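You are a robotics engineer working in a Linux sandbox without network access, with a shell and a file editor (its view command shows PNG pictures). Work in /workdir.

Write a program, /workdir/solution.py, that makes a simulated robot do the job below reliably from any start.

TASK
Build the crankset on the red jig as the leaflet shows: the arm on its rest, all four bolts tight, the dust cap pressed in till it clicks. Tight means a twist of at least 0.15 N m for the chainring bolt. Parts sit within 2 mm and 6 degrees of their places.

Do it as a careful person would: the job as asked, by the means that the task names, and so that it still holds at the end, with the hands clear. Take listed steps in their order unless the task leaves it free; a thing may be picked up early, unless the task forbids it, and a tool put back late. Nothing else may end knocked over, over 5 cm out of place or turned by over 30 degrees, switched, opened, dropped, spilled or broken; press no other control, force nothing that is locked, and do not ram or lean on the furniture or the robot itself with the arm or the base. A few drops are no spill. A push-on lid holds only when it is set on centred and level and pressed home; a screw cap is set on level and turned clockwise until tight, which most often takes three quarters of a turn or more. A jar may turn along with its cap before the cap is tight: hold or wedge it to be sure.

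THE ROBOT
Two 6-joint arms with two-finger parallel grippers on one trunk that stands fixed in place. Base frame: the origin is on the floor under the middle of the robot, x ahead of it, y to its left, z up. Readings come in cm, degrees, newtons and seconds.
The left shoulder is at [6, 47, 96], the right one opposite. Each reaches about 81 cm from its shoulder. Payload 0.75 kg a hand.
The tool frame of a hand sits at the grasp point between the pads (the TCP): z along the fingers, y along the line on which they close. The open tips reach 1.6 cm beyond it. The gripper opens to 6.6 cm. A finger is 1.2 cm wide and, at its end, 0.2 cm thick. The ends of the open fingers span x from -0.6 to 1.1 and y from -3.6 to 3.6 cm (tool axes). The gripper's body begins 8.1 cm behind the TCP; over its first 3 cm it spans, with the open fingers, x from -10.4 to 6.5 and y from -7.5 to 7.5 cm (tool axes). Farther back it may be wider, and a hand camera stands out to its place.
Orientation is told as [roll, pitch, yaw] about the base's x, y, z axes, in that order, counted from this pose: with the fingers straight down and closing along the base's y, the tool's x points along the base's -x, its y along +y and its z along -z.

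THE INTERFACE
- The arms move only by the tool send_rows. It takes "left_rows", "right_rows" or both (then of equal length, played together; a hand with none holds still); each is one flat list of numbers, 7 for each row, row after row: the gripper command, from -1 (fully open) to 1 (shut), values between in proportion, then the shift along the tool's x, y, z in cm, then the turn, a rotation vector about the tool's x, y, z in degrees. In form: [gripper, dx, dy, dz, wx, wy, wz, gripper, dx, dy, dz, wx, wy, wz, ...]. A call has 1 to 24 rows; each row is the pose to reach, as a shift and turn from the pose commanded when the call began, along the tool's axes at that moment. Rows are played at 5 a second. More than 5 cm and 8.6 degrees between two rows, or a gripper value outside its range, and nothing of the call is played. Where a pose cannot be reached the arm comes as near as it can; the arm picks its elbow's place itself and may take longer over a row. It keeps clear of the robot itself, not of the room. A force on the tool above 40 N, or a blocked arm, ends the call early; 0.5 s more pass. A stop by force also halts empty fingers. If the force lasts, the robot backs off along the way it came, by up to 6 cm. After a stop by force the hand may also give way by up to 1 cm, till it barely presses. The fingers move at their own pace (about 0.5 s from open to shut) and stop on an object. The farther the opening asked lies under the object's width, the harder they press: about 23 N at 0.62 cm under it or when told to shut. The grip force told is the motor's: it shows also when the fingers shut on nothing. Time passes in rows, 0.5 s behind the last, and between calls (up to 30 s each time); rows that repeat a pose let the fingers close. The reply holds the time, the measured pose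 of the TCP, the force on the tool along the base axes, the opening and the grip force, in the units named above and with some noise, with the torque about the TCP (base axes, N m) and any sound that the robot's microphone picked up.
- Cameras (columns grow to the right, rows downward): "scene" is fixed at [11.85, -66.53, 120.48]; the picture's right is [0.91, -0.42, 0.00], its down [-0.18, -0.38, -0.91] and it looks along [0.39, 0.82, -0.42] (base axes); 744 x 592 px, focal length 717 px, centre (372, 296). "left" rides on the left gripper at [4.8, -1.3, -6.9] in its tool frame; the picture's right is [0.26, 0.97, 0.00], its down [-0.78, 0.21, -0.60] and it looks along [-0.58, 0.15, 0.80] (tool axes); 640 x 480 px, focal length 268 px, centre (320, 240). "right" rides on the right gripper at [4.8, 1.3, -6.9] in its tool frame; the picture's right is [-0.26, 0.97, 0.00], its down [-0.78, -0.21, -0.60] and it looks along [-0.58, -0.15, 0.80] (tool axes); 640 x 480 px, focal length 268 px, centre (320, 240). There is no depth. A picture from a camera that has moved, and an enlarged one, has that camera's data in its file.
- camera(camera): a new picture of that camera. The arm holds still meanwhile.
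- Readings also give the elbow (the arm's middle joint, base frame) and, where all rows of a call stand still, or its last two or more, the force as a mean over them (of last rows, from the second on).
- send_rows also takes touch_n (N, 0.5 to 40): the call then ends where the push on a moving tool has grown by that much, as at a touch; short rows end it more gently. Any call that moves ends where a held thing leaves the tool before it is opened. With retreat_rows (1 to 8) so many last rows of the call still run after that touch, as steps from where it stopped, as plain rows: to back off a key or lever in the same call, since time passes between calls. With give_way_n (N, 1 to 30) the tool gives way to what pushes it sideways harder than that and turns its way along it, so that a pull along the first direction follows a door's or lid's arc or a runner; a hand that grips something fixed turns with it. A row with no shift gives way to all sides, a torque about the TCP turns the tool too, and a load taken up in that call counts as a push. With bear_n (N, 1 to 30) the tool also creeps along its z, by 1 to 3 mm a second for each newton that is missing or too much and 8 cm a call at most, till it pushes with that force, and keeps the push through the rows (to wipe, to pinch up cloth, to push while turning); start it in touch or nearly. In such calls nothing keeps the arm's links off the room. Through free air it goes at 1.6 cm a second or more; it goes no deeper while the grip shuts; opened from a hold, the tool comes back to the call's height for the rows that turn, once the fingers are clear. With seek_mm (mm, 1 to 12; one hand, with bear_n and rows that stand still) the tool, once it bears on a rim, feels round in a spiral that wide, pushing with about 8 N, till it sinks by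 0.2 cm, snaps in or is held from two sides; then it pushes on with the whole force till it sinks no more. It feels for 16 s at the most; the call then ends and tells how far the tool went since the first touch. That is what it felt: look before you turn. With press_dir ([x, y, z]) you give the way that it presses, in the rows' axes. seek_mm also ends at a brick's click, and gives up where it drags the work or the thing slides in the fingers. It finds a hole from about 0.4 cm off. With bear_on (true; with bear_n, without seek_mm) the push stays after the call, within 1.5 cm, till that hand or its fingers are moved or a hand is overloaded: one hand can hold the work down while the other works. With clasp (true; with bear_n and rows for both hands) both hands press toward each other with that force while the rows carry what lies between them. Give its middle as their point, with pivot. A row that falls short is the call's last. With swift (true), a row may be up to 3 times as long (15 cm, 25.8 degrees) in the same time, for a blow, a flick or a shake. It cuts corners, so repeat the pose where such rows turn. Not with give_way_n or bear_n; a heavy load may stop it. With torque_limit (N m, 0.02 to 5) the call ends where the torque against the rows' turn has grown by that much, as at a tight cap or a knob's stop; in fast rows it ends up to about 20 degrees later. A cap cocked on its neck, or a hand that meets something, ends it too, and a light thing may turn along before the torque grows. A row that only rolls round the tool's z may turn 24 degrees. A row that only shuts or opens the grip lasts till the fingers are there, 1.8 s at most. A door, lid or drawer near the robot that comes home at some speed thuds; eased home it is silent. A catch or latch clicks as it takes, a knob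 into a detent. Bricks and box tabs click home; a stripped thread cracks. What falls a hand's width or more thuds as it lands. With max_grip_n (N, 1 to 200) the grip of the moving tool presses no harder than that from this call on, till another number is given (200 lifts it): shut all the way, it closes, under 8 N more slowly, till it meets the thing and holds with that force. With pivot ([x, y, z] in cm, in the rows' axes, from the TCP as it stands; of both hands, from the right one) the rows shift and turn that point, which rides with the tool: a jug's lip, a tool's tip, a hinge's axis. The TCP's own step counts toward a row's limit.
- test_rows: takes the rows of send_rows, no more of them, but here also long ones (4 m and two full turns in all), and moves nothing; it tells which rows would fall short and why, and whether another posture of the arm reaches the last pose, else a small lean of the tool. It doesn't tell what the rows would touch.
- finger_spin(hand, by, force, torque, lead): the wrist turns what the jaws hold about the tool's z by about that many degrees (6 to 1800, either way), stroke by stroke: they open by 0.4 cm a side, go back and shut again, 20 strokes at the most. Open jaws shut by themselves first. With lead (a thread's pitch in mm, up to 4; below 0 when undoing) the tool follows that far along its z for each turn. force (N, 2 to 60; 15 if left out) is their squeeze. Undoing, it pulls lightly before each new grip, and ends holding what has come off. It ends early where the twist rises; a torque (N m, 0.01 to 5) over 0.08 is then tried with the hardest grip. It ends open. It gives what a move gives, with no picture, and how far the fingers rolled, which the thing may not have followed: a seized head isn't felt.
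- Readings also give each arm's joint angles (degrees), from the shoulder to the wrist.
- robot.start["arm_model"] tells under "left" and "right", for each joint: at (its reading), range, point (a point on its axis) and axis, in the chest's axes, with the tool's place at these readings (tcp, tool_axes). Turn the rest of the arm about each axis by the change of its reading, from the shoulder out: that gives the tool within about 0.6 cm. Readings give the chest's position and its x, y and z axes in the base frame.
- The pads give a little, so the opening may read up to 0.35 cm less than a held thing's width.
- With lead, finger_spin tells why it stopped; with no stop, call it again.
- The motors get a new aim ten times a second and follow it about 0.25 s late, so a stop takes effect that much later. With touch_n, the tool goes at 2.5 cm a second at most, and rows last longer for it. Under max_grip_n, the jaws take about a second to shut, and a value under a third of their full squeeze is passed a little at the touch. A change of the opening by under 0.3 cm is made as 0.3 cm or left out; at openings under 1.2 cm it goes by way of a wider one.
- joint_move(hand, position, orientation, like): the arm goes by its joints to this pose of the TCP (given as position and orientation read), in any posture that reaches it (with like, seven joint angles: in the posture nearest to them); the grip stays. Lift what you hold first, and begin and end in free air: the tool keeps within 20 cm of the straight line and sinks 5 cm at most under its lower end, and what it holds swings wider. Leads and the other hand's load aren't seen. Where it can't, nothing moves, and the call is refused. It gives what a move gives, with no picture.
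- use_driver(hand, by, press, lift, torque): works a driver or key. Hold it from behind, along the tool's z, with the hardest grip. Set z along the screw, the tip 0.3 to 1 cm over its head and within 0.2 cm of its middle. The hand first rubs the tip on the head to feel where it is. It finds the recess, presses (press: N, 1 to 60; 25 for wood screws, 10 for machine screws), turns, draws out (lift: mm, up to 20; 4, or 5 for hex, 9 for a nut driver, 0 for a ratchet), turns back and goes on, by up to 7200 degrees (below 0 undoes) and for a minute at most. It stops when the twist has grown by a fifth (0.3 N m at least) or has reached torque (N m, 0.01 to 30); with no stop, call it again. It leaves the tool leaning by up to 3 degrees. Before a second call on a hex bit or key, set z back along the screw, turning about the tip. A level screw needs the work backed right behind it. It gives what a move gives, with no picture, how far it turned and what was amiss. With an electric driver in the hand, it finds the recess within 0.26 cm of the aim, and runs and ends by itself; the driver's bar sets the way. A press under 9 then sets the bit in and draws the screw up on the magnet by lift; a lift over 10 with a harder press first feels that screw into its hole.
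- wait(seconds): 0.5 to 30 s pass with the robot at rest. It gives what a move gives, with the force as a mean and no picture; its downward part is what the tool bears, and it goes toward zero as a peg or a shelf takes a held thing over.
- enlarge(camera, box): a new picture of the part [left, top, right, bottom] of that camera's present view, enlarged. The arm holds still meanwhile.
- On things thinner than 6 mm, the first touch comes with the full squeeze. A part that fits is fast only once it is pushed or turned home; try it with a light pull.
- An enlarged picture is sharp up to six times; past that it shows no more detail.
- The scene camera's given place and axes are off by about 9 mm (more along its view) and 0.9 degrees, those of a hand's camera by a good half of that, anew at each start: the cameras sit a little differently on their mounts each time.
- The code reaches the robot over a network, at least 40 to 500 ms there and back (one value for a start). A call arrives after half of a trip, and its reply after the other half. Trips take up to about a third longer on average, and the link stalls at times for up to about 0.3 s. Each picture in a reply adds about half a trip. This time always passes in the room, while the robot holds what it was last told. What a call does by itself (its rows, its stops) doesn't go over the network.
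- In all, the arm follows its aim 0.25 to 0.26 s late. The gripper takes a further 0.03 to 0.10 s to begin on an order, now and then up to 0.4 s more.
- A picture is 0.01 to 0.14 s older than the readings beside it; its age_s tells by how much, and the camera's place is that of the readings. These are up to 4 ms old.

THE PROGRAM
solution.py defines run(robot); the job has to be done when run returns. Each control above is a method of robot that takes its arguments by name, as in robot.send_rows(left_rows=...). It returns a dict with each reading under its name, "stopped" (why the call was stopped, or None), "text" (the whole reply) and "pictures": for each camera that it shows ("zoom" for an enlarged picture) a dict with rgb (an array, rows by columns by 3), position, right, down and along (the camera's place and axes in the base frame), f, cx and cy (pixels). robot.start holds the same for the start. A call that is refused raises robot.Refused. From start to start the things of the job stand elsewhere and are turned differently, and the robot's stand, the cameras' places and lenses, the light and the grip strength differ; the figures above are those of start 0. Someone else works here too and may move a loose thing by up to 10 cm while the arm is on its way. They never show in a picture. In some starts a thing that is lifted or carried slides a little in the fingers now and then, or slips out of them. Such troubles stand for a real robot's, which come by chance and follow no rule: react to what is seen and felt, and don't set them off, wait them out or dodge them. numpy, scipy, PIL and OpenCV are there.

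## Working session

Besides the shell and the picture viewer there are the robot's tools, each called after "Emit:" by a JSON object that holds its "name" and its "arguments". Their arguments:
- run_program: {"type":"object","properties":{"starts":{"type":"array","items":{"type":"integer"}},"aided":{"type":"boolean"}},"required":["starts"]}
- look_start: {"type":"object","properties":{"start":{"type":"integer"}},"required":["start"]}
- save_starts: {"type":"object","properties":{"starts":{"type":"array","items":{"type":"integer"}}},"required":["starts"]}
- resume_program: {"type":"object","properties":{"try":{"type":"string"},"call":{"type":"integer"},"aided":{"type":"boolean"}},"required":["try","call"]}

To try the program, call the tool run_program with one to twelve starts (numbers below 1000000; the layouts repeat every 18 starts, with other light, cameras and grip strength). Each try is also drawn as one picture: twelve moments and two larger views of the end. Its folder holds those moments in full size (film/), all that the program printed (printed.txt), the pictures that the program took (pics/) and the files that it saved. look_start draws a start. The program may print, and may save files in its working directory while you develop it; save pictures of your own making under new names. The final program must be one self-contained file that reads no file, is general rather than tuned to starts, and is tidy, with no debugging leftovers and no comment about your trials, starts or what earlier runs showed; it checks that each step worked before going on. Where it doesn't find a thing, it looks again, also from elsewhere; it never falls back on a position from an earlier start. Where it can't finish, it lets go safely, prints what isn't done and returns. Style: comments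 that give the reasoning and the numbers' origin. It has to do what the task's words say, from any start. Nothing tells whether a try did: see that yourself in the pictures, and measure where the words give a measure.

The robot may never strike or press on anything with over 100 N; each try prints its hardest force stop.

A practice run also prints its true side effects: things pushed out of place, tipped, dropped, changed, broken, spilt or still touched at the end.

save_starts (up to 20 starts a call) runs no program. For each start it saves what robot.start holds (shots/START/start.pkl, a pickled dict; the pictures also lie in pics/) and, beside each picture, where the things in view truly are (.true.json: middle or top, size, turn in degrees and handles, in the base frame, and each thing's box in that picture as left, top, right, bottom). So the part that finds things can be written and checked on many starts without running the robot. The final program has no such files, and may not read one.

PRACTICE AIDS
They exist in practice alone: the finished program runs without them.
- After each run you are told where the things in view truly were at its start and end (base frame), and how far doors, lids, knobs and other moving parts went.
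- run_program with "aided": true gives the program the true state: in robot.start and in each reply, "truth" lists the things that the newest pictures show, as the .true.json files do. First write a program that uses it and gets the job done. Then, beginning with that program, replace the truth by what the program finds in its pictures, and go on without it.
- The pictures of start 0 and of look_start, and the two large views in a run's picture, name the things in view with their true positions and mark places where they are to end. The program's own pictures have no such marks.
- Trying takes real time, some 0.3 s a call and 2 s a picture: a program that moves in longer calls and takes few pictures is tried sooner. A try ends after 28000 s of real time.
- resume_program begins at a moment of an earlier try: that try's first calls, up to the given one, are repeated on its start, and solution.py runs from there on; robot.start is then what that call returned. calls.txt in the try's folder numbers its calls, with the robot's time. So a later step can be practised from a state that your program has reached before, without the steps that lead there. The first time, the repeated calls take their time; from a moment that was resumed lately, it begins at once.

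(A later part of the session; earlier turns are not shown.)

```bash
cd /workdir; cat src/k_job.py
```

```text
# ---------------------------------------------------------------------------------------------
# The job, in the leaflet's order.
# ---------------------------------------------------------------------------------------------

TRIES = 7
THREAD_PITCH = 0.125
THREAD_START = 0.26  # a bolt drops this far into its nut before the thread takes it
THREAD_LENGTH = NUT_TOP - THREAD_START - BOLT_SEAT
CAP_SEAT = CRANK_SEAT + HUB_TOP - PLUG_LENGTH
STROKE_OPENING = BOLT.width + 0.7
STROKE_GRIP = (SHANK_LENGTH + 0.15) * UP  # low on the head, since the fingers creep up as they turn
STROKE_PRESS = 0.2  # they also press down, or they would lift the nut out of its pocket

CRAMPED = 8.0  # the cost of a stroke in which the fingers would brush the crank's arm
JIG_SHIFT = 4.2  # nothing may end over 5 cm out of place
# Pulled by the near post on the rest's side, the jig trails straight toward the left shoulder.
JIG = Kind("jig", jig_shape, 2 * POST_RADIUS, 360, JIG_BLOCKS[:1], lambda h: (HOLES[3] + 2.3 * UP, 1))

# Where loose parts may lie, and from where to look for them, in the crank board's frame.
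LOOSE_ZONE = np.array([(-11, -2, 0, 36, 17.5, 0, 0, 0)])
STATIONS = ([("right", x, y) for x, y in ((-10, -10), (10, -10), (-26, -9), (13, 4), (-22, 7))]
            + [("left", x, y) for x, y in ((-26, -10), (-38, -6), (-24, 7))])


class Job(Mechanic):
    def __init__(self, robot):
        super().__init__(robot)
        self.jig = self.jig_home = self.hole_angles = None
        self.upset = False  # whether the last thing tried went wrong

    def steps(self):
        """(what, whether later steps depend on it, method, arguments)."""
        def four(text, step, vital=True):
            return [(f"{text} {i + 1}", vital, step, i) for i in range(4)]

        bolts = zip(four("bolt", self.fit_bolt), four("running down bolt", self.run_down))
        return ([("finding the jig and the crank board", True, self.get_bearings),
                 ("finding the sleeve nuts and the dust cap", True, self.survey),
                 ("finding the chainrings", True, self.find_rings),
                 ("drawing the jig within reach", False, self.draw_jig_near)]
                + four("sleeve nut", self.fit_nut)
                + [("small chainring", True, self.fit_plate, SMALL_RING, POST_TOP)]
                + four("spacer", self.fit_spacer)
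                + [("large chainring", True, self.fit_plate, LARGE_RING, LARGE_RING_SEAT),
                   ("crank", True, self.fit_plate, CRANK, CRANK_SEAT)]
                + [step for pair in bolts for step in pair]
                + [("taking the hex key", False, self.take_key),
                   ("handing the hex key over", False, self.key_to_left)]
                + four("tightening bolt", self.tighten, False)
                + [("handing the hex key back", False, self.key_to_right),
                   ("putting the hex key away", False, self.return_key),
                   ("dust cap", True, self.fit_cap), ("pressing the dust cap in", True, self.press_cap)])

    def of_kind(self, kind):
        return [part for part in self.parts if part.kind.upright is kind]

    def hole(self, i, level):
        """The i-th post, farthest first, at a height over the table; x points outward."""
        return self.jig @ turn(2, self.hole_angles[i]) @ shift(5.2, 0, level)

    def place_jig(self, pose):
        """Enter the jig where it is seen, with all that is on it."""
        pose = flat(*pose[:2, 3], TABLE, yaw_of(pose))
        for part in self.parts:
            if part.fitted:
                part.pose = pose @ inv(self.jig) @ part.pose
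        self.jig = pose
        self.furnish("jig", pose, JIG_BLOCKS)

    def find_jig(self):
        """The jig stands loose, and may have been pushed."""
        arm = self.left
        view = arm.look() if arm.load else self.look_from(arm, apply(self.jig, (4, 0, 3)), 14)
        if self.of_kind(CRANK)[0].fitted:
            found = find(view, crank_shape, raised(self.jig, CRANK_SEAT), (0.7, 0.7, 0.1, 0.2, 0.2, 3),
                         count=1500)
        else:
            found = find_slab(view, redness, jig_shape, PLATE, PLATE_TOP, self.jig, 1.5, 0.1)
        show("jig", view, (crank_shape if self.of_kind(CRANK)[0].fitted else jig_shape, found.pose))  # DEV
        dbg("  jig", found.share, to_steps(inv(self.jig) @ found.pose))  # DEV
        if found.share > 0.3:
            self.place_jig(found.pose)

    def get_bearings(self):
        left, right = self.arms
        for arm in self.arms:
            arm.anchor()
        if self.jig is None:
            self.place_jig(self.learn_arm(left, redness, jig_shape, PLATE, PLATE_TOP, JIG_BLOCKS,
                                          JIG_SIGHTS))
            self.jig_home = self.jig
        self.hole_angles = sorted(HOLE_ANGLES, key=lambda a: -norm(apply(self.jig, polar(5.2, a)) - left.base))
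        board = self.learn_arm(right, woodness, board_shape, BOARD, BOARD_TOP, BOARD_BLOCKS,
                               BOARD_SIGHTS)
        self.furnish("board", board, BOARD_BLOCKS)
        # Each arm's own frame may be a cm off; the jig, seen by both, brings them together.
        end = np.array([14.0, 0.0, PLATE_TOP])
        view = self.look_from(right, apply(self.jig, end), 24)
        found = find_slab(view, redness, jig_shape, PLATE, PLATE_TOP, self.jig, 1.2, 0.1)
        gap = (apply(self.jig, end) - apply(found.pose, end)) * (1, 1, 0) * (found.share > 0.25)
        show("cross", view, (jig_shape, found.pose))  # DEV
        dbg("  cross", found.share, apply(self.jig, end) - apply(found.pose, end), yaw_of(self.jig) - yaw_of(found.pose))  # DEV
        right.base, self.board = right.base + gap, shift(*gap) @ board
        self.furnish("board", self.board, BOARD_BLOCKS)
        self.parts = [Part(kind, self.board @ place) for kind, places in
                      ((SPACER, SPACER_PEGS), (BOLT, BOLT_CUPS), (CRANK, [CRANK_STAND]))
                      for place in places]

    def sweep(self):
        """Views of all the ground where loose parts may lie, then the same from two other sides."""
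        for swing in (0, 45, -45):
            for side, x, y in STATIONS:
                try:
                    view = self.look_from(getattr(self, side), apply(self.board, (x, y, 0)), 17, swing)
                except Unreachable:
                    continue
                show("over", view)  # DEV
                self.map_table(view)
                yield view

    def survey(self):
        def missing():
            return [kind for kind, count in ((NUT, 4), (CAP, 1)) if len(self.of_kind(kind)) < count]

        zone = placed(self.board, LOOSE_ZONE)[0]
        for i, view in enumerate(self.sweep()):
            for part in self.small_parts(view, missing(), zone) if missing() else ():
                if part.kind.upright in missing():
                    self.parts.append(part)
                if not missing():
                    break
            if i >= 2 and not missing():  # the first three views also show where the table is bare
                break
        if missing():
            raise Unreachable(f"a {missing()[0].name} is nowhere to be seen")
        self.parts.sort(key=lambda part: norm(part.pose[:3, 3] - self.left.base))

    def search(self, part, radius=13.0):
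        """A small part that is not near where it was may have rolled anywhere."""
        try:
            super().search(part, radius)
        except Unreachable:
            zone = placed(self.board, LOOSE_ZONE)[0] + (0, 0, 0, 0, 0, 10, 0, 0)
            for view in self.sweep() if part.kind.small else ():
                for found in self.small_parts(view, [part.kind.upright], zone):
                    part.kind, part.pose, part.lost = found.kind, found.pose, False
                    return
            raise

    def find_rings(self):
        """Their board lies beyond the jig's left end, the small ring first."""
        small = Part(SMALL_RING, self.jig @ shift(-20, -3, RING_STAND))
        self.search(small, 11)
        large = Part(LARGE_RING, shift(*polar(-RING_SPACING, yaw_of(self.jig))) @ small.pose)
        self.search(large, 9)
        x, y, _ = small.pose[:3, 3] - large.pose[:3, 3]
        middle = (small.pose[:2, 3] + large.pose[:2, 3]) / 2
        self.furnish("rings", flat(*middle, TABLE, np.degrees(np.arctan2(y, x))),
                     RING_BOARD_BLOCKS)
        self.parts += [small, large]

    def draw_jig_near(self):
        """Beside the crank's arm, only fingers that stand almost upright can turn a bolt.  Where
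        that is out of reach, the jig is drawn toward the shoulder, or as the ring board lets it."""
        arm, far = self.left, self.jig_home @ turn(2, self.hole_angles[0]) @ shift(5.2, 0, BOLT_SEAT)
        if self.best_stroke(placed(raised(self.jig_home, CRANK_SEAT), CRANK.blocks), far)[0] < CRAMPED:
            return
        goals = np.array([shift(*polar(-JIG_SHIFT, arm.bearing(far[:3, 3]) + aside)) @ self.jig_home
                          for aside in range(0, 61, 5)])
        gaps = clearance(self.furniture["rings"], np.c_[PLATE, np.ones(4), np.zeros(4)], goals)
        goal = goals[np.argmax(gaps.clip(None, 0.8))]
        if norm((goal - self.jig)[:2, 3]) < 0.7:
            return
        self.clear_away(placed(goal, JIG.blocks), 1.0)
        self.use(arm)
        target = self.jig @ self.plan(arm, Part(JIG, self.jig), goal)[0]
        arm.travel(self.room(), raised(target, 3.5), opening=JIG.width + 1.4)
        arm.go(raised(target, 1.5), target, pace=2)
        arm.settle(target, (0.2, 0.2))
        arm.grip(0)
        if not self.holds(arm, JIG):
            raise Mishap("the jig's post is not in the fingers")
        held = inv(arm.tool) @ self.jig
        try:
            arm.drag((goal - self.jig)[:3, 3])
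        finally:
            self.place_jig(arm.tool @ held)
        arm.grip(JIG.width + 1.4)
        arm.go(raised(arm.tool, 3.5), free=False)
        self.find_jig()
        dbg("  drawn", to_steps(inv(self.jig_home) @ self.jig), to_steps(inv(self.jig_home) @ goal))  # DEV

    def fit_part(self, part, goal, entry, landmark, place, **options):
        """Fetch a part, put it in its place, and look that it is there."""
        arm, goal = self.left, self.fetch(part, goal)
        tapper = self.insert(arm, goal, entry, landmark, place, **options)
        if entry > 0.35:
            depth = tapper.play([tapper.level(d, 1) for d in np.linspace(0.5, entry + 0.1, 3)])[2]
            dbg("  seat", depth, entry)  # DEV
        self.let_go(arm)
        part.pose = goal
        found = self.sight(arm, part, 0.4)
        if found.share < 0.3:  # its neighbours hide some of it
            part.lost = True
            raise Mishap(f"the {part.kind.name} has not stayed in its place")
        if found.share > GOOD_SHARE and norm(found.pose[:3, 3] - goal[:3, 3]) > 0.3 + 0.3 * (part.kind is CAP):
            part.pose = found.pose
            raise Mishap(f"the {part.kind.name} is not seated")
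        part.fitted = True

    def fit_nut(self, i):
        post = flat(*self.hole(i, POST_TOP)[:3, 3], yaw_of(self.jig))
        try:
            self.fit_part(self.of_kind(NUT)[i], post @ flat(0, 0, -FLANGE, 30), FLANGE, post_shape, post)
        except Unreachable as mishap:
            crank = self.of_kind(CRANK)[0]
            if crank.pose[2, 3] < TABLE + 1:
                raise
            self.bring_in_reach(crank, raised(self.jig, CRANK_SEAT))  # it has to leave its stand anyway
            if crank.pose[2, 3] > TABLE + 1:
                raise
            raise Mishap(f"{mishap}, but the crank is now out of the way") from mishap

    def fit_spacer(self, i):
        self.fit_part(self.of_kind(SPACER)[i], self.hole(i, SPACER_SEAT), NUT_TOP - SPACER_SEAT,
                      lambda eye: barrel_shape(eye, SPACER_SEAT - NUT_SEAT), self.hole(i, NUT_SEAT))

    def fit_plate(self, kind, level):
        """A ring or the crank goes over all four nuts; the crank would hide them from the camera."""
        self.fit_part(self.of_kind(kind)[0], raised(self.jig, level), NUT_TOP - level,
                      stack_shape(level), self.jig, aside=(-2.2 * (kind is CRANK), 0, 0))

    def fit_bolt(self, i):
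        """Once in, a bolt must not be lifted, as its nut would come along; so it feels its depth."""
        ledge = self.hole(i, 0)[:3, :3] @ (0.75, 0, SPIDER_TOP - NUT_TOP)
        self.fit_part(self.of_kind(BOLT)[i], self.hole(i, NUT_TOP - THREAD_START), THREAD_START,
                      lobe_shape(self.hole_angles[i]), self.hole(i, NUT_SEAT), ledge=ledge)

    def fit_cap(self):
        self.abandon_key()
        self.park(self.right)
        self.left.heard_click = False
        self.fit_part(self.of_kind(CAP)[0], raised(self.jig, CAP_SEAT + 0.3), 0.3, hub_shape,
                      raised(self.jig, CRANK_SEAT))

    def best_stroke(self, room, seat):
        """Its cost, the lean, and the headings from which and to which the fingers turn a bolt.

        The hand's balls have a margin of some 0.25 cm, which may be used up beside the crank's arm.
        """
        tools = seat @ np.array([[grasp_at(STROKE_GRIP, h, lean) for lean in LEANS] for h in HEADINGS])
        lack = -clearance(room, hand_balls(STROKE_OPENING), tools)
        cost = (self.left.strain(tools, 1.0) + (LEANS / 30) ** 2
                + np.where(lack < 0.6, 25 * (lack - 0.1).clip(0), np.inf))
        options = []
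        for span in (20, 30, 40, 50, 70, 100, 150):  # a swift row turns by 25 degrees at most
            worst = np.max([np.roll(cost, -k, 0) for k in range(span // HEADING_STEP + 1)], 0)
            i, j = np.unravel_index(np.argmin(worst), worst.shape)
            options.append((worst[i, j] + 150 / span, LEANS[j], HEADINGS[i] + span, HEADINGS[i]))
        dbg("  strokes", min(options))  # DEV
        return min(options)

    def run_down(self, i):
        """Turn a bolt with the fingers till it is seated, and as tight as they get it."""
        arm, part, seat = self.left, self.of_kind(BOLT)[i], self.hole(i, BOLT_SEAT)
        cost, lean, first, last = self.best_stroke(self.room(part), seat)
        if not np.isfinite(cost):
            raise Unreachable("the fingers have no room to turn a bolt")
        span, opening = first - last, STROKE_OPENING

        def hand(heading, height=0.0):
            return raised(seat, height) @ grasp_at(STROKE_GRIP, heading, lean)

        def head():
            """The bolt's pose, seen from above; pictures put it some 0.1 cm too high."""
            arm.travel(self.room(), raised(hand(first - span / 2), 3.8), opening=opening)
            view = arm.zoom(ball(apply(seat, 1.7 * UP), 1.7))
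            found = max((find(view, head_shape, raised(seat, z), (0.12, 0.12, 0.15, 0.1, 0.1, 0.01))
                         for z in (0.1, 0.45, 0.8)), key=lambda f: f.share)
            show("head", view, (head_shape, found.pose))  # DEV
            dbg("  head", found.share, to_steps(inv(seat) @ found.pose))  # DEV
            if found.share < GOOD_SHARE:
                raise Mishap("a bolt's head is not to be seen")
            return found.pose

        def strokes(heights):
            """The wrist trails the fingers by about a row, so it rests that long at either end.
            A gentle grip (some 9 N) slips on a seated head without shoving the jig."""
            rows, forth = [], np.linspace(first, last, int(np.ceil(span / 25)) + 1)
            for height, lower in zip(heights, [*heights[1:], 0]):
                rows += [(h, height - STROKE_PRESS, 0.9) for h in (*forth[1:], last)]
                rows += [(h, lower + 0.05, opening) for h in (*forth[-2::-1], first)]
            aims, _ = arm.commands([hand(h, height) for h, height, _ in rows])
            arm.send(aims, [row[2] for row in rows], swift=True)

        def recess():
            view = arm.zoom(ball(apply(seat, BOLT_LENGTH * UP), 1.2))
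            return yaw_of(self.see_head(view, seat, (0.0, 0.2, 0.4)))

        def twist(start, end):
            arm.send(arm.commands([hand(h, -STROKE_PRESS) for h in np.linspace(start, end, 6)])[0])

        def wring():
            """One slow stroke with the hardest grip; tells whether the bolt has stayed behind.

            The recess looks the same every 60 degrees, so it is judged after 40 at most.
            """
            middle = max(last, first - 40)
            arm.grip(0)
            before = recess()
            twist(first, middle)
            seated = wrap(before - recess() - 20, 60) + 20 < 0.4 * (first - middle)
            dbg("  wring", seated, arm.width, arm.reply["left_grip_force"], np.dot(arm.reply["left_ft_torque"], arm.tool[:3, 2]), wrap(yaw_of(arm.tool) - yaw_of(hand(first))), TRUTH(seat[:3, 3]))  # DEV
            if seated and middle > last:
                twist(middle, max(last, first - 70))
            arm.grip(opening)
            arm.go(hand(first), free=False)
            return seated

        x, y, z = place_of(head())
        left = THREAD_LENGTH if z - seat[2, 3] > 0.7 else max(z - seat[2, 3] - 0.15, 0)
        seat = flat(x, y, seat[2, 3], yaw_of(seat))
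        arm.go(raised(hand(first, left), 2.5), hand(first, left), pace=2.5)
        # Each stroke loses some 3 degrees, and up to half a turn passes before the thread takes.
        strokes(np.arange(left, -THREAD_PITCH / 2, -THREAD_PITCH * (span - 3) / 360).clip(0))
        for _ in range(10):
            if wring():
                break
            strokes([0] * (150 // span))
        arm.go(raised(arm.tool, 2.5), free=False)
        part.pose = head()
        if part.pose[2, 3] - seat[2, 3] > 0.3:
            raise Mishap("a bolt has not gone all the way down")
        if norm(part.pose[:2, 3] - self.hole(i, 0)[:2, 3]) > 0.25:
            self.find_jig()
            part.pose = self.hole(i, part.pose[2, 3] - TABLE)

    def tighten(self, i):
        """The twist has to read twice what is asked, or a third more after a long turn: from where
        the fingers left a bolt, 40 degrees alone add more than is asked."""
        if not self.has_key(self.left):
            raise Unreachable("the hex key is not at hand")
        part, turned = self.of_kind(BOLT)[i], 0.0
        for _ in range(6):
            self.seat_key(part, -self.hole(i, 0)[:3, 0])
            try:
                twist, angle = self.twist_key()
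            finally:
                self.draw_key(part)
            part.pose, turned = part.pose @ turn(2, -angle), turned + angle
            dbg("  twisted", twist, turned)  # DEV
            if twist >= (0.2 if turned > 40 else TWIST):
                print(f"Bolt {i + 1} is tight: the wrist reads {twist:.2f} N m.")
                return
        raise Unreachable(f"a bolt has taken only {twist:.2f} N m")

    def press_cap(self):
        """Shut fingers press on the cap's middle, harder each time, till it clicks, and then once
        more, since it may click before it is all the way home."""
        arm, part = self.left, self.of_kind(CAP)[0]
        grasp, _ = self.plan(arm, part, part.pose)
        arm.travel(self.room(), raised(part.pose @ grasp, 3.5), opening=CAP.width + GAP)
        found = self.sight(arm, part, 0.5)
        target = raised(found.pose @ grasp, CAP_HEIGHT - 0.68 + 0.1)
        arm.go(raised(target, 1.5), opening=0.0)
        for force in (10, 16, 22, 28):
            clicked = arm.heard_click
            arm.go(raised(target, 0.6), target, pace=1.0, free=False)
            arm.settle(target, (0.15, 0.2))
            arm.bear_down(force)
            dbg("  pressed", force, arm.miss(target, TIP), arm.heard_click)  # DEV
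            if clicked and force > 10:
                break
        arm.go(raised(target, 3.0), free=False)
        arm.grip(CAP.width + GAP)
        self.sight(arm, part, 0.5)  # DEV
        if not arm.heard_click:
            raise Mishap("the dust cap has not clicked")

    def recover(self):
        """After a mishap: get the hands clear, and put down whatever they still hold."""
        for arm in self.arms:
            part = arm.load
            if part and not self.holds(arm, part.kind):
                (x, y, _), arm.load = place_of(arm.tool @ arm.held), None
                if norm(part.pose[:2, 3] - (x, y)) > 2:  # else it has likely fallen back where it was
                    part.pose, part.lost = flat(x, y, part.pose[2, 3]), True
            if arm.load and part.kind is KEY:
                continue  # it has to go back into its holder
            if not arm.load:
                arm.grip(min(6.6, max(arm.opening, arm.width + 0.8, 2.0)))
            if arm.tool[2, 3] < TABLE + 20:
                arm.go(raised(arm.tool, 3.0), pace=1.5, free=False)
            arm.anchor()
            if arm.load and part.kind.small:
                spots, cost = self.spots(part, [arm])
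                goals = spots[:, None] @ np.array([turn(2, a) for a in range(0, 360, 30)])
                cost = cost[:, None] + arm.strain(goals @ inv(arm.held))
                self.set_down(arm, goals[np.unravel_index(np.argmin(cost), cost.shape)])
            elif arm.load:
                self.set_down(arm, part.pose)

    def persist(self, step, *arguments):
        for attempt in range(TRIES):
            try:
                if self.upset:
                    at_jig = self.parts and norm((self.left.tool - self.jig)[:2, 3]) < 11
                    self.recover()
                    if at_jig:
                        self.find_jig()
                    self.upset = False
                return step(*arguments)
            except Mishap as mishap:
                self.upset = True
                if isinstance(mishap, Unreachable) or attempt == TRIES - 1:
                    raise
                print(f"Trying again: {mishap}.")
                dbg("MISHAP", mishap)  # DEV

    def withdraw(self):
        """Empty hands, away from the work."""
        for action in (self.key_to_right, self.return_key, self.abandon_key,
                       lambda: self.park(self.left), lambda: self.park(self.right)):
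            try:
                self.persist(action)
            except Mishap as mishap:
                print(f"While withdrawing: {mishap}.")
```

```bash
cd /workdir; cat src/f_room.py src/g_arm.py
```

```text
# ---------------------------------------------------------------------------------------------
# Keeping clear.  The room is a list of upright blocks, the hand a list of balls.
# ---------------------------------------------------------------------------------------------

TABLE_BLOCK = np.array([(50, 0, 0, 80, 120, 0, 0, TABLE)], float)
ROBOT_BLOCKS = np.array([(0, 0, 0, 18, 70, 0, 0, 86), pillar(6, 47, 13, 0, 100), pillar(6, -47, 13, 0, 100)])
# Each group begins with its slab.  The leaflet stands behind the jig, leaning back.
JIG_BLOCKS = np.array([(6.4, 0, 0, 12.6, 6.2, 0, 0, PLATE_TOP), (0, 27, 0, 22, 8, 0, 0, 22)]
                      + [pillar(*d) for d in JIG_DRUMS])

# The ring board: origin midway between the rings, which lie on two rails.
RING_STAND, RING_SPACING = 2.9, 18.4
RING_BOARD_BLOCKS = np.array([(-0.7, 0, 0, 18.5, 10, 0, 0, BOARD_TOP), (-0.7, 0, 0, 17, 5.5, 0, 0, 2.55)])

# The places on the crank board.  The hex key stands in a holder, its handle across the board;
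# it counts as a wall, since the hand comes down from above.
CRANK_STAND = shift(-10.45, 4.6, 2.5)
SPACER_PEGS = [shift(x, -3.6, 2.7) for x in (-2.1, 1.9, 5.9, 9.9)]
BOLT_CUPS = [shift(x, y, 2.0) for x in (-14.1, -10.1) for y in (-7.8, -3.6)]
KEY_STAND, HOLDER_DEPTH = flat(13.5, 5.5, BOARD_TOP, 90), 4.3
BOARD_BLOCKS = np.array([(0, 0, 0, 16, 10, 0, 0, BOARD_TOP), pillar(13.5, 5.5, 1.3, 0, 6.0),
                         (13.5, 5.5, 90, 3.2, 0, 1.1, 0, 13.6),
                         pillar(-10.45, 4.6, 1.6, 0, 2.5), pillar(4.0, 4.6, 1.2, 0, 3.7)]
                        + [pillar(*p[:2, 3], 0.65, 0, 2.65) for p in SPACER_PEGS]
                        + [pillar(*p[:2, 3], 1.0, 0, 3.1) for p in BOLT_CUPS])

# Balls (x, y, z, radius) in the tool frame, with some margin except at the fingers' ends.
# A finger's y counts from its inner face.
FINGER_BALLS = np.array([(0.1, 0.15, 1.25, 0.3), (0.55, 0.15, 1.25, 0.3), (0.0, 0.4, 0.5, 0.5),
                         (0.65, 0.4, 0.5, 0.5), (0.2, 0.7, -0.6, 1.0), (0.0, 1.3, -2.3, 1.7),
                         (-0.3, 1.8, -4.5, 2.4)])
BODY_BALLS = np.array([(-0.8, y, -7.9, 2.9) for y in (-6.5, -3.3, 0, 3.3, 6.5)]
                      + [(x, y, -9.9, 2.2) for x in (-2, 2) for y in (-6.2, -3.4, 3.4, 6.2)]
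                      + [(5.3, y, -7.7, 2.0) for y in (-1.4, 1.4)]
                      + [(-8.3, 0, -10.3, 3.6), (-1, 0, -12, 3.8), (0, 0, -16, 3.8), (0, 0, -20, 4)])


def hand_balls(opening):
    finger = FINGER_BALLS + (0, opening / 2, 0, 0)
    return np.vstack([finger, finger * (1, -1, 1, 1), BODY_BALLS])


def placed(pose, blocks):
    """The blocks of a thing that stands at this pose."""
    middles = apply(pose, np.c_[blocks[:, :2], np.zeros(len(blocks))])
    return np.c_[middles[:, :2], blocks[:, 2] + yaw_of(pose), blocks[:, 3:6],
                 blocks[:, 6:] + middles[:, 2:]]


def corners_of(block):
    """Points that span a block."""
    x, y, yaw, half_x, half_y, radius, bottom, top = block
    rim = polar(1, np.arange(22.5, 360, 45))
    rim = 1.08 * radius * rim + np.sign(rim) * (half_x, half_y, 0)
    return np.vstack([apply(flat(x, y, z, yaw), rim) for z in (bottom, top)])


def within(block, points):
    """Which points lie over or under a block."""
    at = from_steps(np.pad(np.reshape(points, (-1, 3))[:, :2], ((0, 0), (0, 4))))
    return clearance([(*block[:6], -1, 1)], np.zeros((1, 4)), at) < 0


def underside(blocks):
    """Points (as balls) on the lower rims of a thing's blocks."""
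    points = [apply(flat(x, y, bottom, yaw), polar(radius, np.arange(0, 360, 45)) + (along, 0, 0))
              for x, y, yaw, half, _, radius, bottom, _ in blocks
              for along in np.linspace(-half, half, int(half) + 1)]
    return np.pad(np.vstack(points), ((0, 0), (0, 1)))


def clearance(blocks, balls, poses):
    """The least gap between the blocks and the balls, for each pose of the balls' frame."""
    poses = np.asarray(poses, np.float32)
    p = balls[:, :3].astype(np.float32) @ np.swapaxes(poses[..., :3, :3], -1, -2)
    p += poses[..., None, :3, 3]
    least = np.full(p.shape[:-1], np.inf, np.float32)
    low, high = p.reshape(-1, 3).min(0), p.reshape(-1, 3).max(0)
    for x, y, yaw, half_x, half_y, radius, bottom, top in blocks:
        if norm(np.clip((x, y), low[:2], high[:2]) - (x, y)) > half_x + half_y + radius + 7:
            continue  # too far off to matter
        local = np.abs((p[..., :2] - (x, y)) @ turn(2, yaw)[:2, :2]) - (half_x, half_y)
        side = norm(local.clip(0), axis=-1) + local.max(-1).clip(None, 0) - radius
        height = np.maximum(p[..., 2] - top, bottom - p[..., 2])
        gap = np.hypot(side.clip(0), height.clip(0)) + np.maximum(side, height).clip(None, 0)
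        least = np.minimum(least, gap)
    return (least - balls[:, 3]).min(-1)


# ---------------------------------------------------------------------------------------------
# Moving.  Each soft joint stops short of its command by an angle that depends on the way it
# last ran (friction), so commands lead the wanted angle by that much; the leads are learned.
# ---------------------------------------------------------------------------------------------

FULL_STRETCH = 59.0  # of 60.6 from shoulder to wrist; beyond it, friction reads as over 40 N
PLAY = np.array([0.16, 0.96, 0.5, 0.15, 0.18, 0.18])  # half the friction band of each joint
STILL = np.array([0.02, 0.02, 0.03, 0.05, 0.04, 0.1])  # smaller steps are not worth making
FINE_JOINTS = [1, 3, 4, 5]
STIFFNESS = np.array([43, 265, 227, 10.4, 37, 10.4])  # N m a radian, measured under load
TIP = np.array([0.32, 0.0, 1.6])  # midway between the fingers' ends, in the tool frame


class Mishap(Exception):
    """A step went wrong and may be tried again."""


class Unreachable(Mishap):
    """A step cannot be done from where things are."""


class Arm(Model):
    def __init__(self, robot, side):
        super().__init__(side)
        self.robot = robot
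        self.bias, self.opening, self.learned = np.zeros(3), 6.6, np.zeros(6)
        self.heard_click = False
        self.bumps = []  # poses in which the hand has met something that is not in the model
        self.bend = 1  # the wrist is bent down; -1 while it is bent up, for the hex key
        self.table_rise = 0.0  # how much higher than thought this arm has felt the table
        self.take(robot.start)
        self.aim = self.reading
        self.load = self.held = None  # the part in the fingers, and its pose in the tool frame

    def take(self, reply):
        self.reply = reply
        self.heard_click |= any(word in str(reply.get("heard")) for word in ("click", "snap"))
        self.reading = read_pose(reply, self.side)
        self.width = reply[self.side + "_width"]
        self.q = backward(self.shoulder, shift(*self.bias) @ self.reading)

    @property
    def tool(self):
        return self.true_pose(self.q)

    def strain(self, tools, above=3.0):
        """How awkward each pose is; infinite where it, or the pose `above` it, is out of reach.

        A nearly straight arm or wrist is close to a singularity, where it moves inexactly.
        """
        _, _, elbow, roll, pitch, spin = np.moveaxis(self.joints_for(tools), -1, 0)
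        pitch = pitch * self.bend
        out = wrist_of(tools) - self.base
        stretch = np.maximum(norm(out, axis=-1), norm(out + above * UP, axis=-1))
        cost = (((stretch - 54).clip(0) / 3) ** 2 + ((32 - pitch).clip(0) / 10) ** 2
                + (roll / 70) ** 2 + (spin / 110) ** 2)
        for bump in self.bumps:  # within 4 cm and 30 degrees of it
            cost = cost + 4 * ((norm((tools - bump)[..., :3, 3], axis=-1) < 4)
                               & ((tools * bump)[..., :3, :3].sum((-1, -2)) > 2.73))
        return np.where((stretch < FULL_STRETCH - 0.2) & (pitch > 13) & (pitch < 120) & (elbow < 168)
                        & (np.abs(roll) < 85) & (np.abs(spin) < 160), cost, np.inf)

    def bearing(self, point):
        return np.degrees(np.arctan2(point[1] - self.base[1], point[0] - self.base[0]))

    def slack(self, q):
        """The command under which each joint rests amid its friction band: weight pulls it down."""
        reach = norm((wrist_of(forward(self.shoulder, q)) - self.shoulder)[:2])
        return q + self.learned + np.array([0, -0.025 * reach, -0.5, 0, 0.08, 0])

    def view_from(self, picture):
        """A picture's data tell the hand's pose without the readings' small steady error."""
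        view = View(self, picture)
        error = forward(self.shoulder, view.q)[:3, 3] - self.reading[:3, 3] - self.bias
        self.bias = self.bias + (0.15 if self.bias.any() else 1) * error.clip(-0.1, 0.1)
        self.q = view.q
        return view

    def look(self):
        view = self.view_from(self.robot.camera(camera=self.side)["pictures"][self.side])
        self.lens = view.f, view.centre
        return view

    def zoom(self, points, most=6.0):
        """An enlarged picture that just holds these points."""
        f, centre = self.lens
        p = apply(inv(self.tool @ self.mount), np.reshape(points, (-1, 3)))
        u = centre + f * p[:, :2] / np.maximum(p[:, 2:], 1.0)
        size = np.array([640, 480])
        half = size * np.clip((np.ptp(u, axis=0) / size).max(), 1 / most, 1) / 2
        middle = np.clip((u.min(0) + u.max(0)) / 2, half, size - half)
        box = [int(round(x)) for x in (*(middle - half), *(middle + half))]
        return self.view_from(self.robot.enlarge(camera=self.side, box=box)["pictures"]["zoom"])

    def anchor(self, tool=None):
        """Rows count from a command that is never told; an absolute move makes it known."""
        q = self.slack(self.q if tool is None else self.joints_for(tool))
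        aim, mirror = forward(self.shoulder, q), 1 if self.side == "right" else -1
        like = np.insert(q * (mirror, 1, 1, mirror, 1, mirror), 2, 0)  # as the readings count them
        angles = Rotation.from_matrix((aim @ FINGERS_DOWN)[:3, :3]).as_euler("xyz", degrees=True)
        try:
            self.take(self.robot.joint_move(hand=self.side, position=aim[:3, 3].tolist(),
                                            orientation=angles.tolist(), like=like.tolist()))
        except self.robot.Refused as refusal:
            dbg("REFUSED", refusal)  # DEV
            return  # the command as reckoned stays good to some millimetres
        self.aim = aim

    def send(self, aims, openings=None, **options):
        """Play commanded poses, one to a row or more if it is long, in as few calls as can be."""
        rows, longest = [(self.aim, self.opening)], 3 if options.get("swift") else 1
        for aim, opening in zip(aims, openings or [self.opening] * len(aims)):
            last, step = rows[-1][0], to_steps(inv(rows[-1][0]) @ aim)
            most = 23.5 if norm(step[:5]) < 1e-6 else 8.5  # a mere roll may be faster
            count = int(max(norm(step[:3]) / 4.9, norm(step[3:]) / most) / longest) + 1
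            rows += [(last @ from_steps(step * (i + 1) / count), opening) for i in range(count)]
        for first in range(1, len(rows), 24):
            part = rows[first:first + 24]
            numbers = [[np.clip(1 - opening / 3.3, -1, 1), *to_steps(inv(self.aim) @ pose)]
                       for pose, opening in part]
            self.take(self.robot.send_rows(**{self.side + "_rows": np.ravel(numbers).tolist()},
                                           **options))
            self.aim, self.opening = part[-1]
            if self.reply["stopped"]:
                self.aim = forward(self.shoulder, self.slack(self.q))  # it stays where it is
                if "left the tool" not in self.reply["stopped"]:
                    self.bumps.append(self.tool)
                raise Mishap(f"the {self.side} arm stopped: {self.reply['stopped']}")

    def between(self, start, end, pace):
        """Poses from start to end, `pace` cm or 2.4 times as many degrees apart at most."""
        move = end[:3, 3] - start[:3, 3]
        spin = to_steps(inv(start) @ end)[3:]
        count = max(norm(move) / pace, norm(spin) / min(7.4, 2.4 * pace))
        # The last steps are short, so that the lagging arm cuts no corner and does not overshoot.
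        times = np.arange(1, np.ceil(count) + 1) / max(np.ceil(count), 1) if count > 1 else [1.0]
        if norm(move) > 1.5 and pace > 1:
            times = np.r_[times[:-1], 1 - 0.4 / len(times), 1 - 0.12 / len(times), 1]
        poses = [shift(*(t * move)) @ start @ from_steps(np.r_[0, 0, 0, t * spin]) for t in times]
        for i, pose in enumerate(poses):
            out = wrist_of(pose) - self.base
            poses[i] = shift(*(out * min(0, FULL_STRETCH / norm(out) - 1))) @ pose
        return poses

    def route(self, targets, pace, start=None):
        """Long turns are split as the joints go, since the short way round may pass their stops."""
        poses, here = [], self.tool if start is None else start
        for target in targets:
            qa, qb, origin = self.joints_for(here), self.joints_for(target), place_of(here)
            pieces = int(np.abs(qa - qb)[[0, 3, 5]].sum() / 165) + 1
            for share in np.arange(1, pieces) / pieces:
                middle = self.true_pose(qa + share * (qb - qa))
                middle[:3, 3] = origin + share * (target[:3, 3] - origin)
                poses, here = poses + self.between(here, middle, pace), middle
            poses, here = poses + self.between(here, target, pace), target
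        return poses

    def commands(self, poses):
        """Commands that lead each joint by its friction, and the way in which each ran last."""
        aims, turning_point, way = [], self.q.copy(), np.zeros(6)
        for pose in poses:
            q = self.joints_for(pose)
            step = q - turning_point
            runs = (np.abs(step) > STILL) | (step * way > 0)
            way = np.where(runs, np.sign(step), way)
            turning_point = np.where(runs, q, turning_point)
            aims.append(forward(self.shoulder, self.slack(q) + way * PLAY))
        return aims, way

    def go(self, *targets, pace=3.6, opening=None, free=True):
        """Straight lines through the targets.  In free air, what is missed is learned."""
        before, poses = self.q, self.route(targets, pace)
        aims, way = self.commands(poses)
        self.opening = self.opening if opening is None else opening
        self.send(aims)
        if norm(self.miss(poses[-1], TIP) / (3, 3, 3, 12)) > 1:
            self.aim = forward(self.shoulder, self.slack(self.q))
            raise Mishap(f"the {self.side} hand has not arrived")
        if free:
            wanted = self.joints_for(poses[-1])
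            ran = (way != 0) & (np.abs(wanted - before) > 0.3)
            self.learned = self.learned + 0.3 * ran * np.clip(wanted - self.q, -1.5, 1.5)
            self.robot.notes.append(("go", self.side, before, wanted, self.q, way, backward(self.shoulder, self.aim), self.reply["time"], self.load and self.load.kind.name))  # DEV

    def travel(self, blocks, *targets, opening=None):
        """Up, over and down to the first target, just high enough for the hand and its load."""
        balls = hand_balls(max(self.width, opening or 0))
        if self.load:
            bulk = underside(self.load.kind.blocks)
            balls = np.vstack([balls, np.c_[apply(self.held, bulk[:, :3]), bulk[:, 3]]])
        ends = self.tool, targets[0]
        margin = min(1.5, clearance(blocks, balls, ends).max())
        for level in TABLE + np.arange(2, 24, 1.5):
            corners = [raised(end, level - end[2, 3]) if end[2, 3] < level else end for end in ends]
            crossing = corners[:1] + self.route(corners[1:], 1.5, corners[0])
            if clearance(blocks, balls, crossing).min() >= margin:
                break
        # The arm trails its command and cuts corners, so it goes a little higher on a long way.
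        extra = min(1.5, 0.15 * norm(ends[0][:2, 3] - ends[1][:2, 3]))
        corners = [raised(end, level + extra - end[2, 3]) for end in ends if end[2, 3] < level + extra]
        self.go(*corners, *targets, opening=opening)

    def fine_step(self, point, miss):
        """Joint steps that shift `point` (tool frame) and turn the heading by `miss`.

        The waist and the elbow stay put: their long levers make their steps too coarse.
        """
        tool, slopes, step = self.tool, [], np.zeros(6)
        for joint in FINE_JOINTS:
            other = self.true_pose(self.q + 0.01 * np.eye(6)[joint])
            slopes.append(self.miss(other, point, tool) / 0.01)
        step[FINE_JOINTS] = np.linalg.solve(np.array(slopes).T, miss)
        return step

    def miss(self, target, point, tool=None):
        """The shift of `point` and the turn about the upright that lead to the target."""
        tool = self.tool if tool is None else tool
        return np.r_[apply(target, point) - apply(tool, point), to_steps(target @ inv(tool))[5]]

    def settle(self, target, tolerance):
        """Trim the fingers' ends onto a target; tolerance: (sideways, upright)."""
        tapper, miss = Tapper(self, target, TIP), self.miss(target, TIP)
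        for _ in range(4):
            if norm(miss[:2]) < tolerance[0] and abs(miss[2]) < tolerance[1]:
                break
            miss = tapper.tap(0.2, 0.0)
            tapper.deepen(-0.7 * miss[2])
        return miss

    def grip(self, opening, **options):
        self.opening = opening
        self.send([self.aim], **options)

    def roll(self, angle, **options):
        """Turn the last joint alone, clockwise seen from behind."""
        self.send([self.aim @ turn(2, angle * share) for share in (1 / 3, 2 / 3, 1)], **options)

    def relax(self):
        """Stop pressing: command each joint to where it is."""
        self.send([forward(self.shoulder, self.slack(self.q))])

    def bear_down(self, force):
        """Push straight down with the fingers' ends, then let up.

        Each joint is bent by just its share of the force; a command that merely lay deeper would
        push sideways as well.  A friction of up to 8 N fades while the push lasts.
        """
        q, tip = self.q, apply(self.tool, TIP)
        levers = np.array([(tip - apply(self.true_pose(q + step), TIP))[2]
                           for step in 0.01 * np.eye(6)]) / np.radians(0.01) / 100
        bend = np.degrees(force * levers / STIFFNESS) + PLAY * np.clip(levers / 0.05, -1, 1)
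        self.send([forward(self.shoulder, self.slack(q) + share * bend)
                   for share in (0.2, 0.4, 0.55, 0.7, 0.85, 1, 1, 1, 1, 1, 0.6, 0.3, 0)])

    def drag(self, way):
        """Pull something heavy along the table, in short steps, till it has come this far.

        The load bends the soft joints, so what they lag is added to their commands; not so for
        the shoulder, which would only press down or lift.
        """
        start, lead = self.tool, np.zeros(6)
        poses = [shift(*(way * far / norm(way))) @ start for far in np.arange(0.4, norm(way) + 1.5, 0.35)]
        for pose, aim in zip(poses, self.commands(poses)[0]):
            self.send([forward(self.shoulder, backward(self.shoulder, aim) + lead)])
            dbg("   drag", self.miss(pose, TIP), lead, self.reply[self.side + "_contact_force"])  # DEV
            if norm(self.miss(start, TIP)[:2]) > norm(way) - 0.15:
                break
            lead += 0.2 * (self.joints_for(pose) - self.q) * (1, 0, 1, 1, 1, 1)
        self.relax()

    def viewpoint(self, blocks, point, distance, swing=0.0, lean=0.0):
        """A pose that points at `point`, as near as may be to this distance, swing and lean."""
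        wishes = [(distance + back, swing + aside, more) for back in (0, 3, 7, 12)
                  for aside in range(-45, 46, 15) for more in LEANS]
        poses = np.array([reach_to(point, self.bearing(point) + s, k, d) for d, s, k in wishes])
        cost = 0.3 * self.strain(poses) + (((wishes - np.array([distance, swing, lean]))
                                            / (3, 25, 15)) ** 2).sum(1)
        cost[clearance(blocks, hand_balls(self.opening), poses) < 1.2] = np.inf
        if not np.isfinite(cost.min()):
            raise Unreachable(f"the {self.side} hand cannot look there")
        return poses[np.argmin(cost)]


def reach_to(point, heading, lean, back=0.0):
    """The tool pose with the fingers' ends at `point`, or `back` short of it."""
    return shift(*point) @ tool_axes(heading, lean) @ shift(*(-TIP - back * UP))


def raised(pose, height):
    return shift(0, 0, height) @ pose


class Tapper:
    """Sets a held part down again and again.  Each move lands some 0.5 mm off at random, more
    than most fits allow, so the mean miss is trimmed away and a lucky tap goes in."""

    def __init__(self, arm, target, point):
        self.arm, self.point, self.target, self.count = arm, point, target, 0
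        self.command = arm.slack(arm.q + arm.fine_step(point, arm.miss(target, point)))
        self.down = arm.fine_step(point, [0, 0, -1, 0])
        self.last = arm.slack(arm.q)

    def aim_at(self, target):
        self.command = self.command + self.arm.fine_step(
            self.point, self.arm.miss(target, self.point, self.target))
        self.target = target

    def level(self, depth, way, command=None):
        command = self.command if command is None else command
        return command + depth * self.down + way * PLAY[1] * np.eye(6)[1]

    def deepen(self, depth):
        self.command = self.command + depth * self.down

    def play(self, commands):
        self.arm.send([forward(self.arm.shoulder, c) for c in commands])
        return self.arm.miss(self.target, self.point)

    def land(self):
        """Come down onto a surface near the target, with some 3 N, and let up at once.

        The last of the way is the shoulder's alone, so that a stopped hand does not creep.
        """
        sink = np.degrees(1 / norm((self.target[:3, 3] - self.arm.base)[:2])) * np.eye(6)[1]
        rows = [self.level(-0.4, 1) + depth * sink for depth in (0, 0.3, 0.55, 0.8, 0.8)]
        return self.play([self.level(-0.8, 1)] + rows + [self.level(-0.4, 0) + 0.4 * sink])

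    def tap(self, lift, press):
        """Up by `lift`, over, and down till `press` under the target; gives what is missing."""
        rows = [self.level(-lift, -1, self.last)] * (self.count > 0) + [self.level(-lift, -1)]
        miss = self.play(rows + [self.level(depth, 1) for depth in (-lift / 2, min(press, 0.05), press)])
        self.last, self.count = self.command, self.count + 1
        gain = max(0.35, 0.9 / self.count)
        self.command = self.command + self.arm.fine_step(self.point, miss * (gain, gain, 0, gain))
        dbg("     tap", turn(2, -self.arm.q[0])[:3, :3] @ miss[:3] * 10, miss[3])  # DEV
        return miss

    def feel(self, press):
        """Tap till two taps end equally deep, so on a surface; gives its depth under the target."""
        total = 0.0
        for i in range(5):
            depth = self.tap(0.3, press)[2]
            self.aim_at(raised(self.target, -depth))
            total += depth
            if i and abs(depth) < 0.08:
                break
        return total
```

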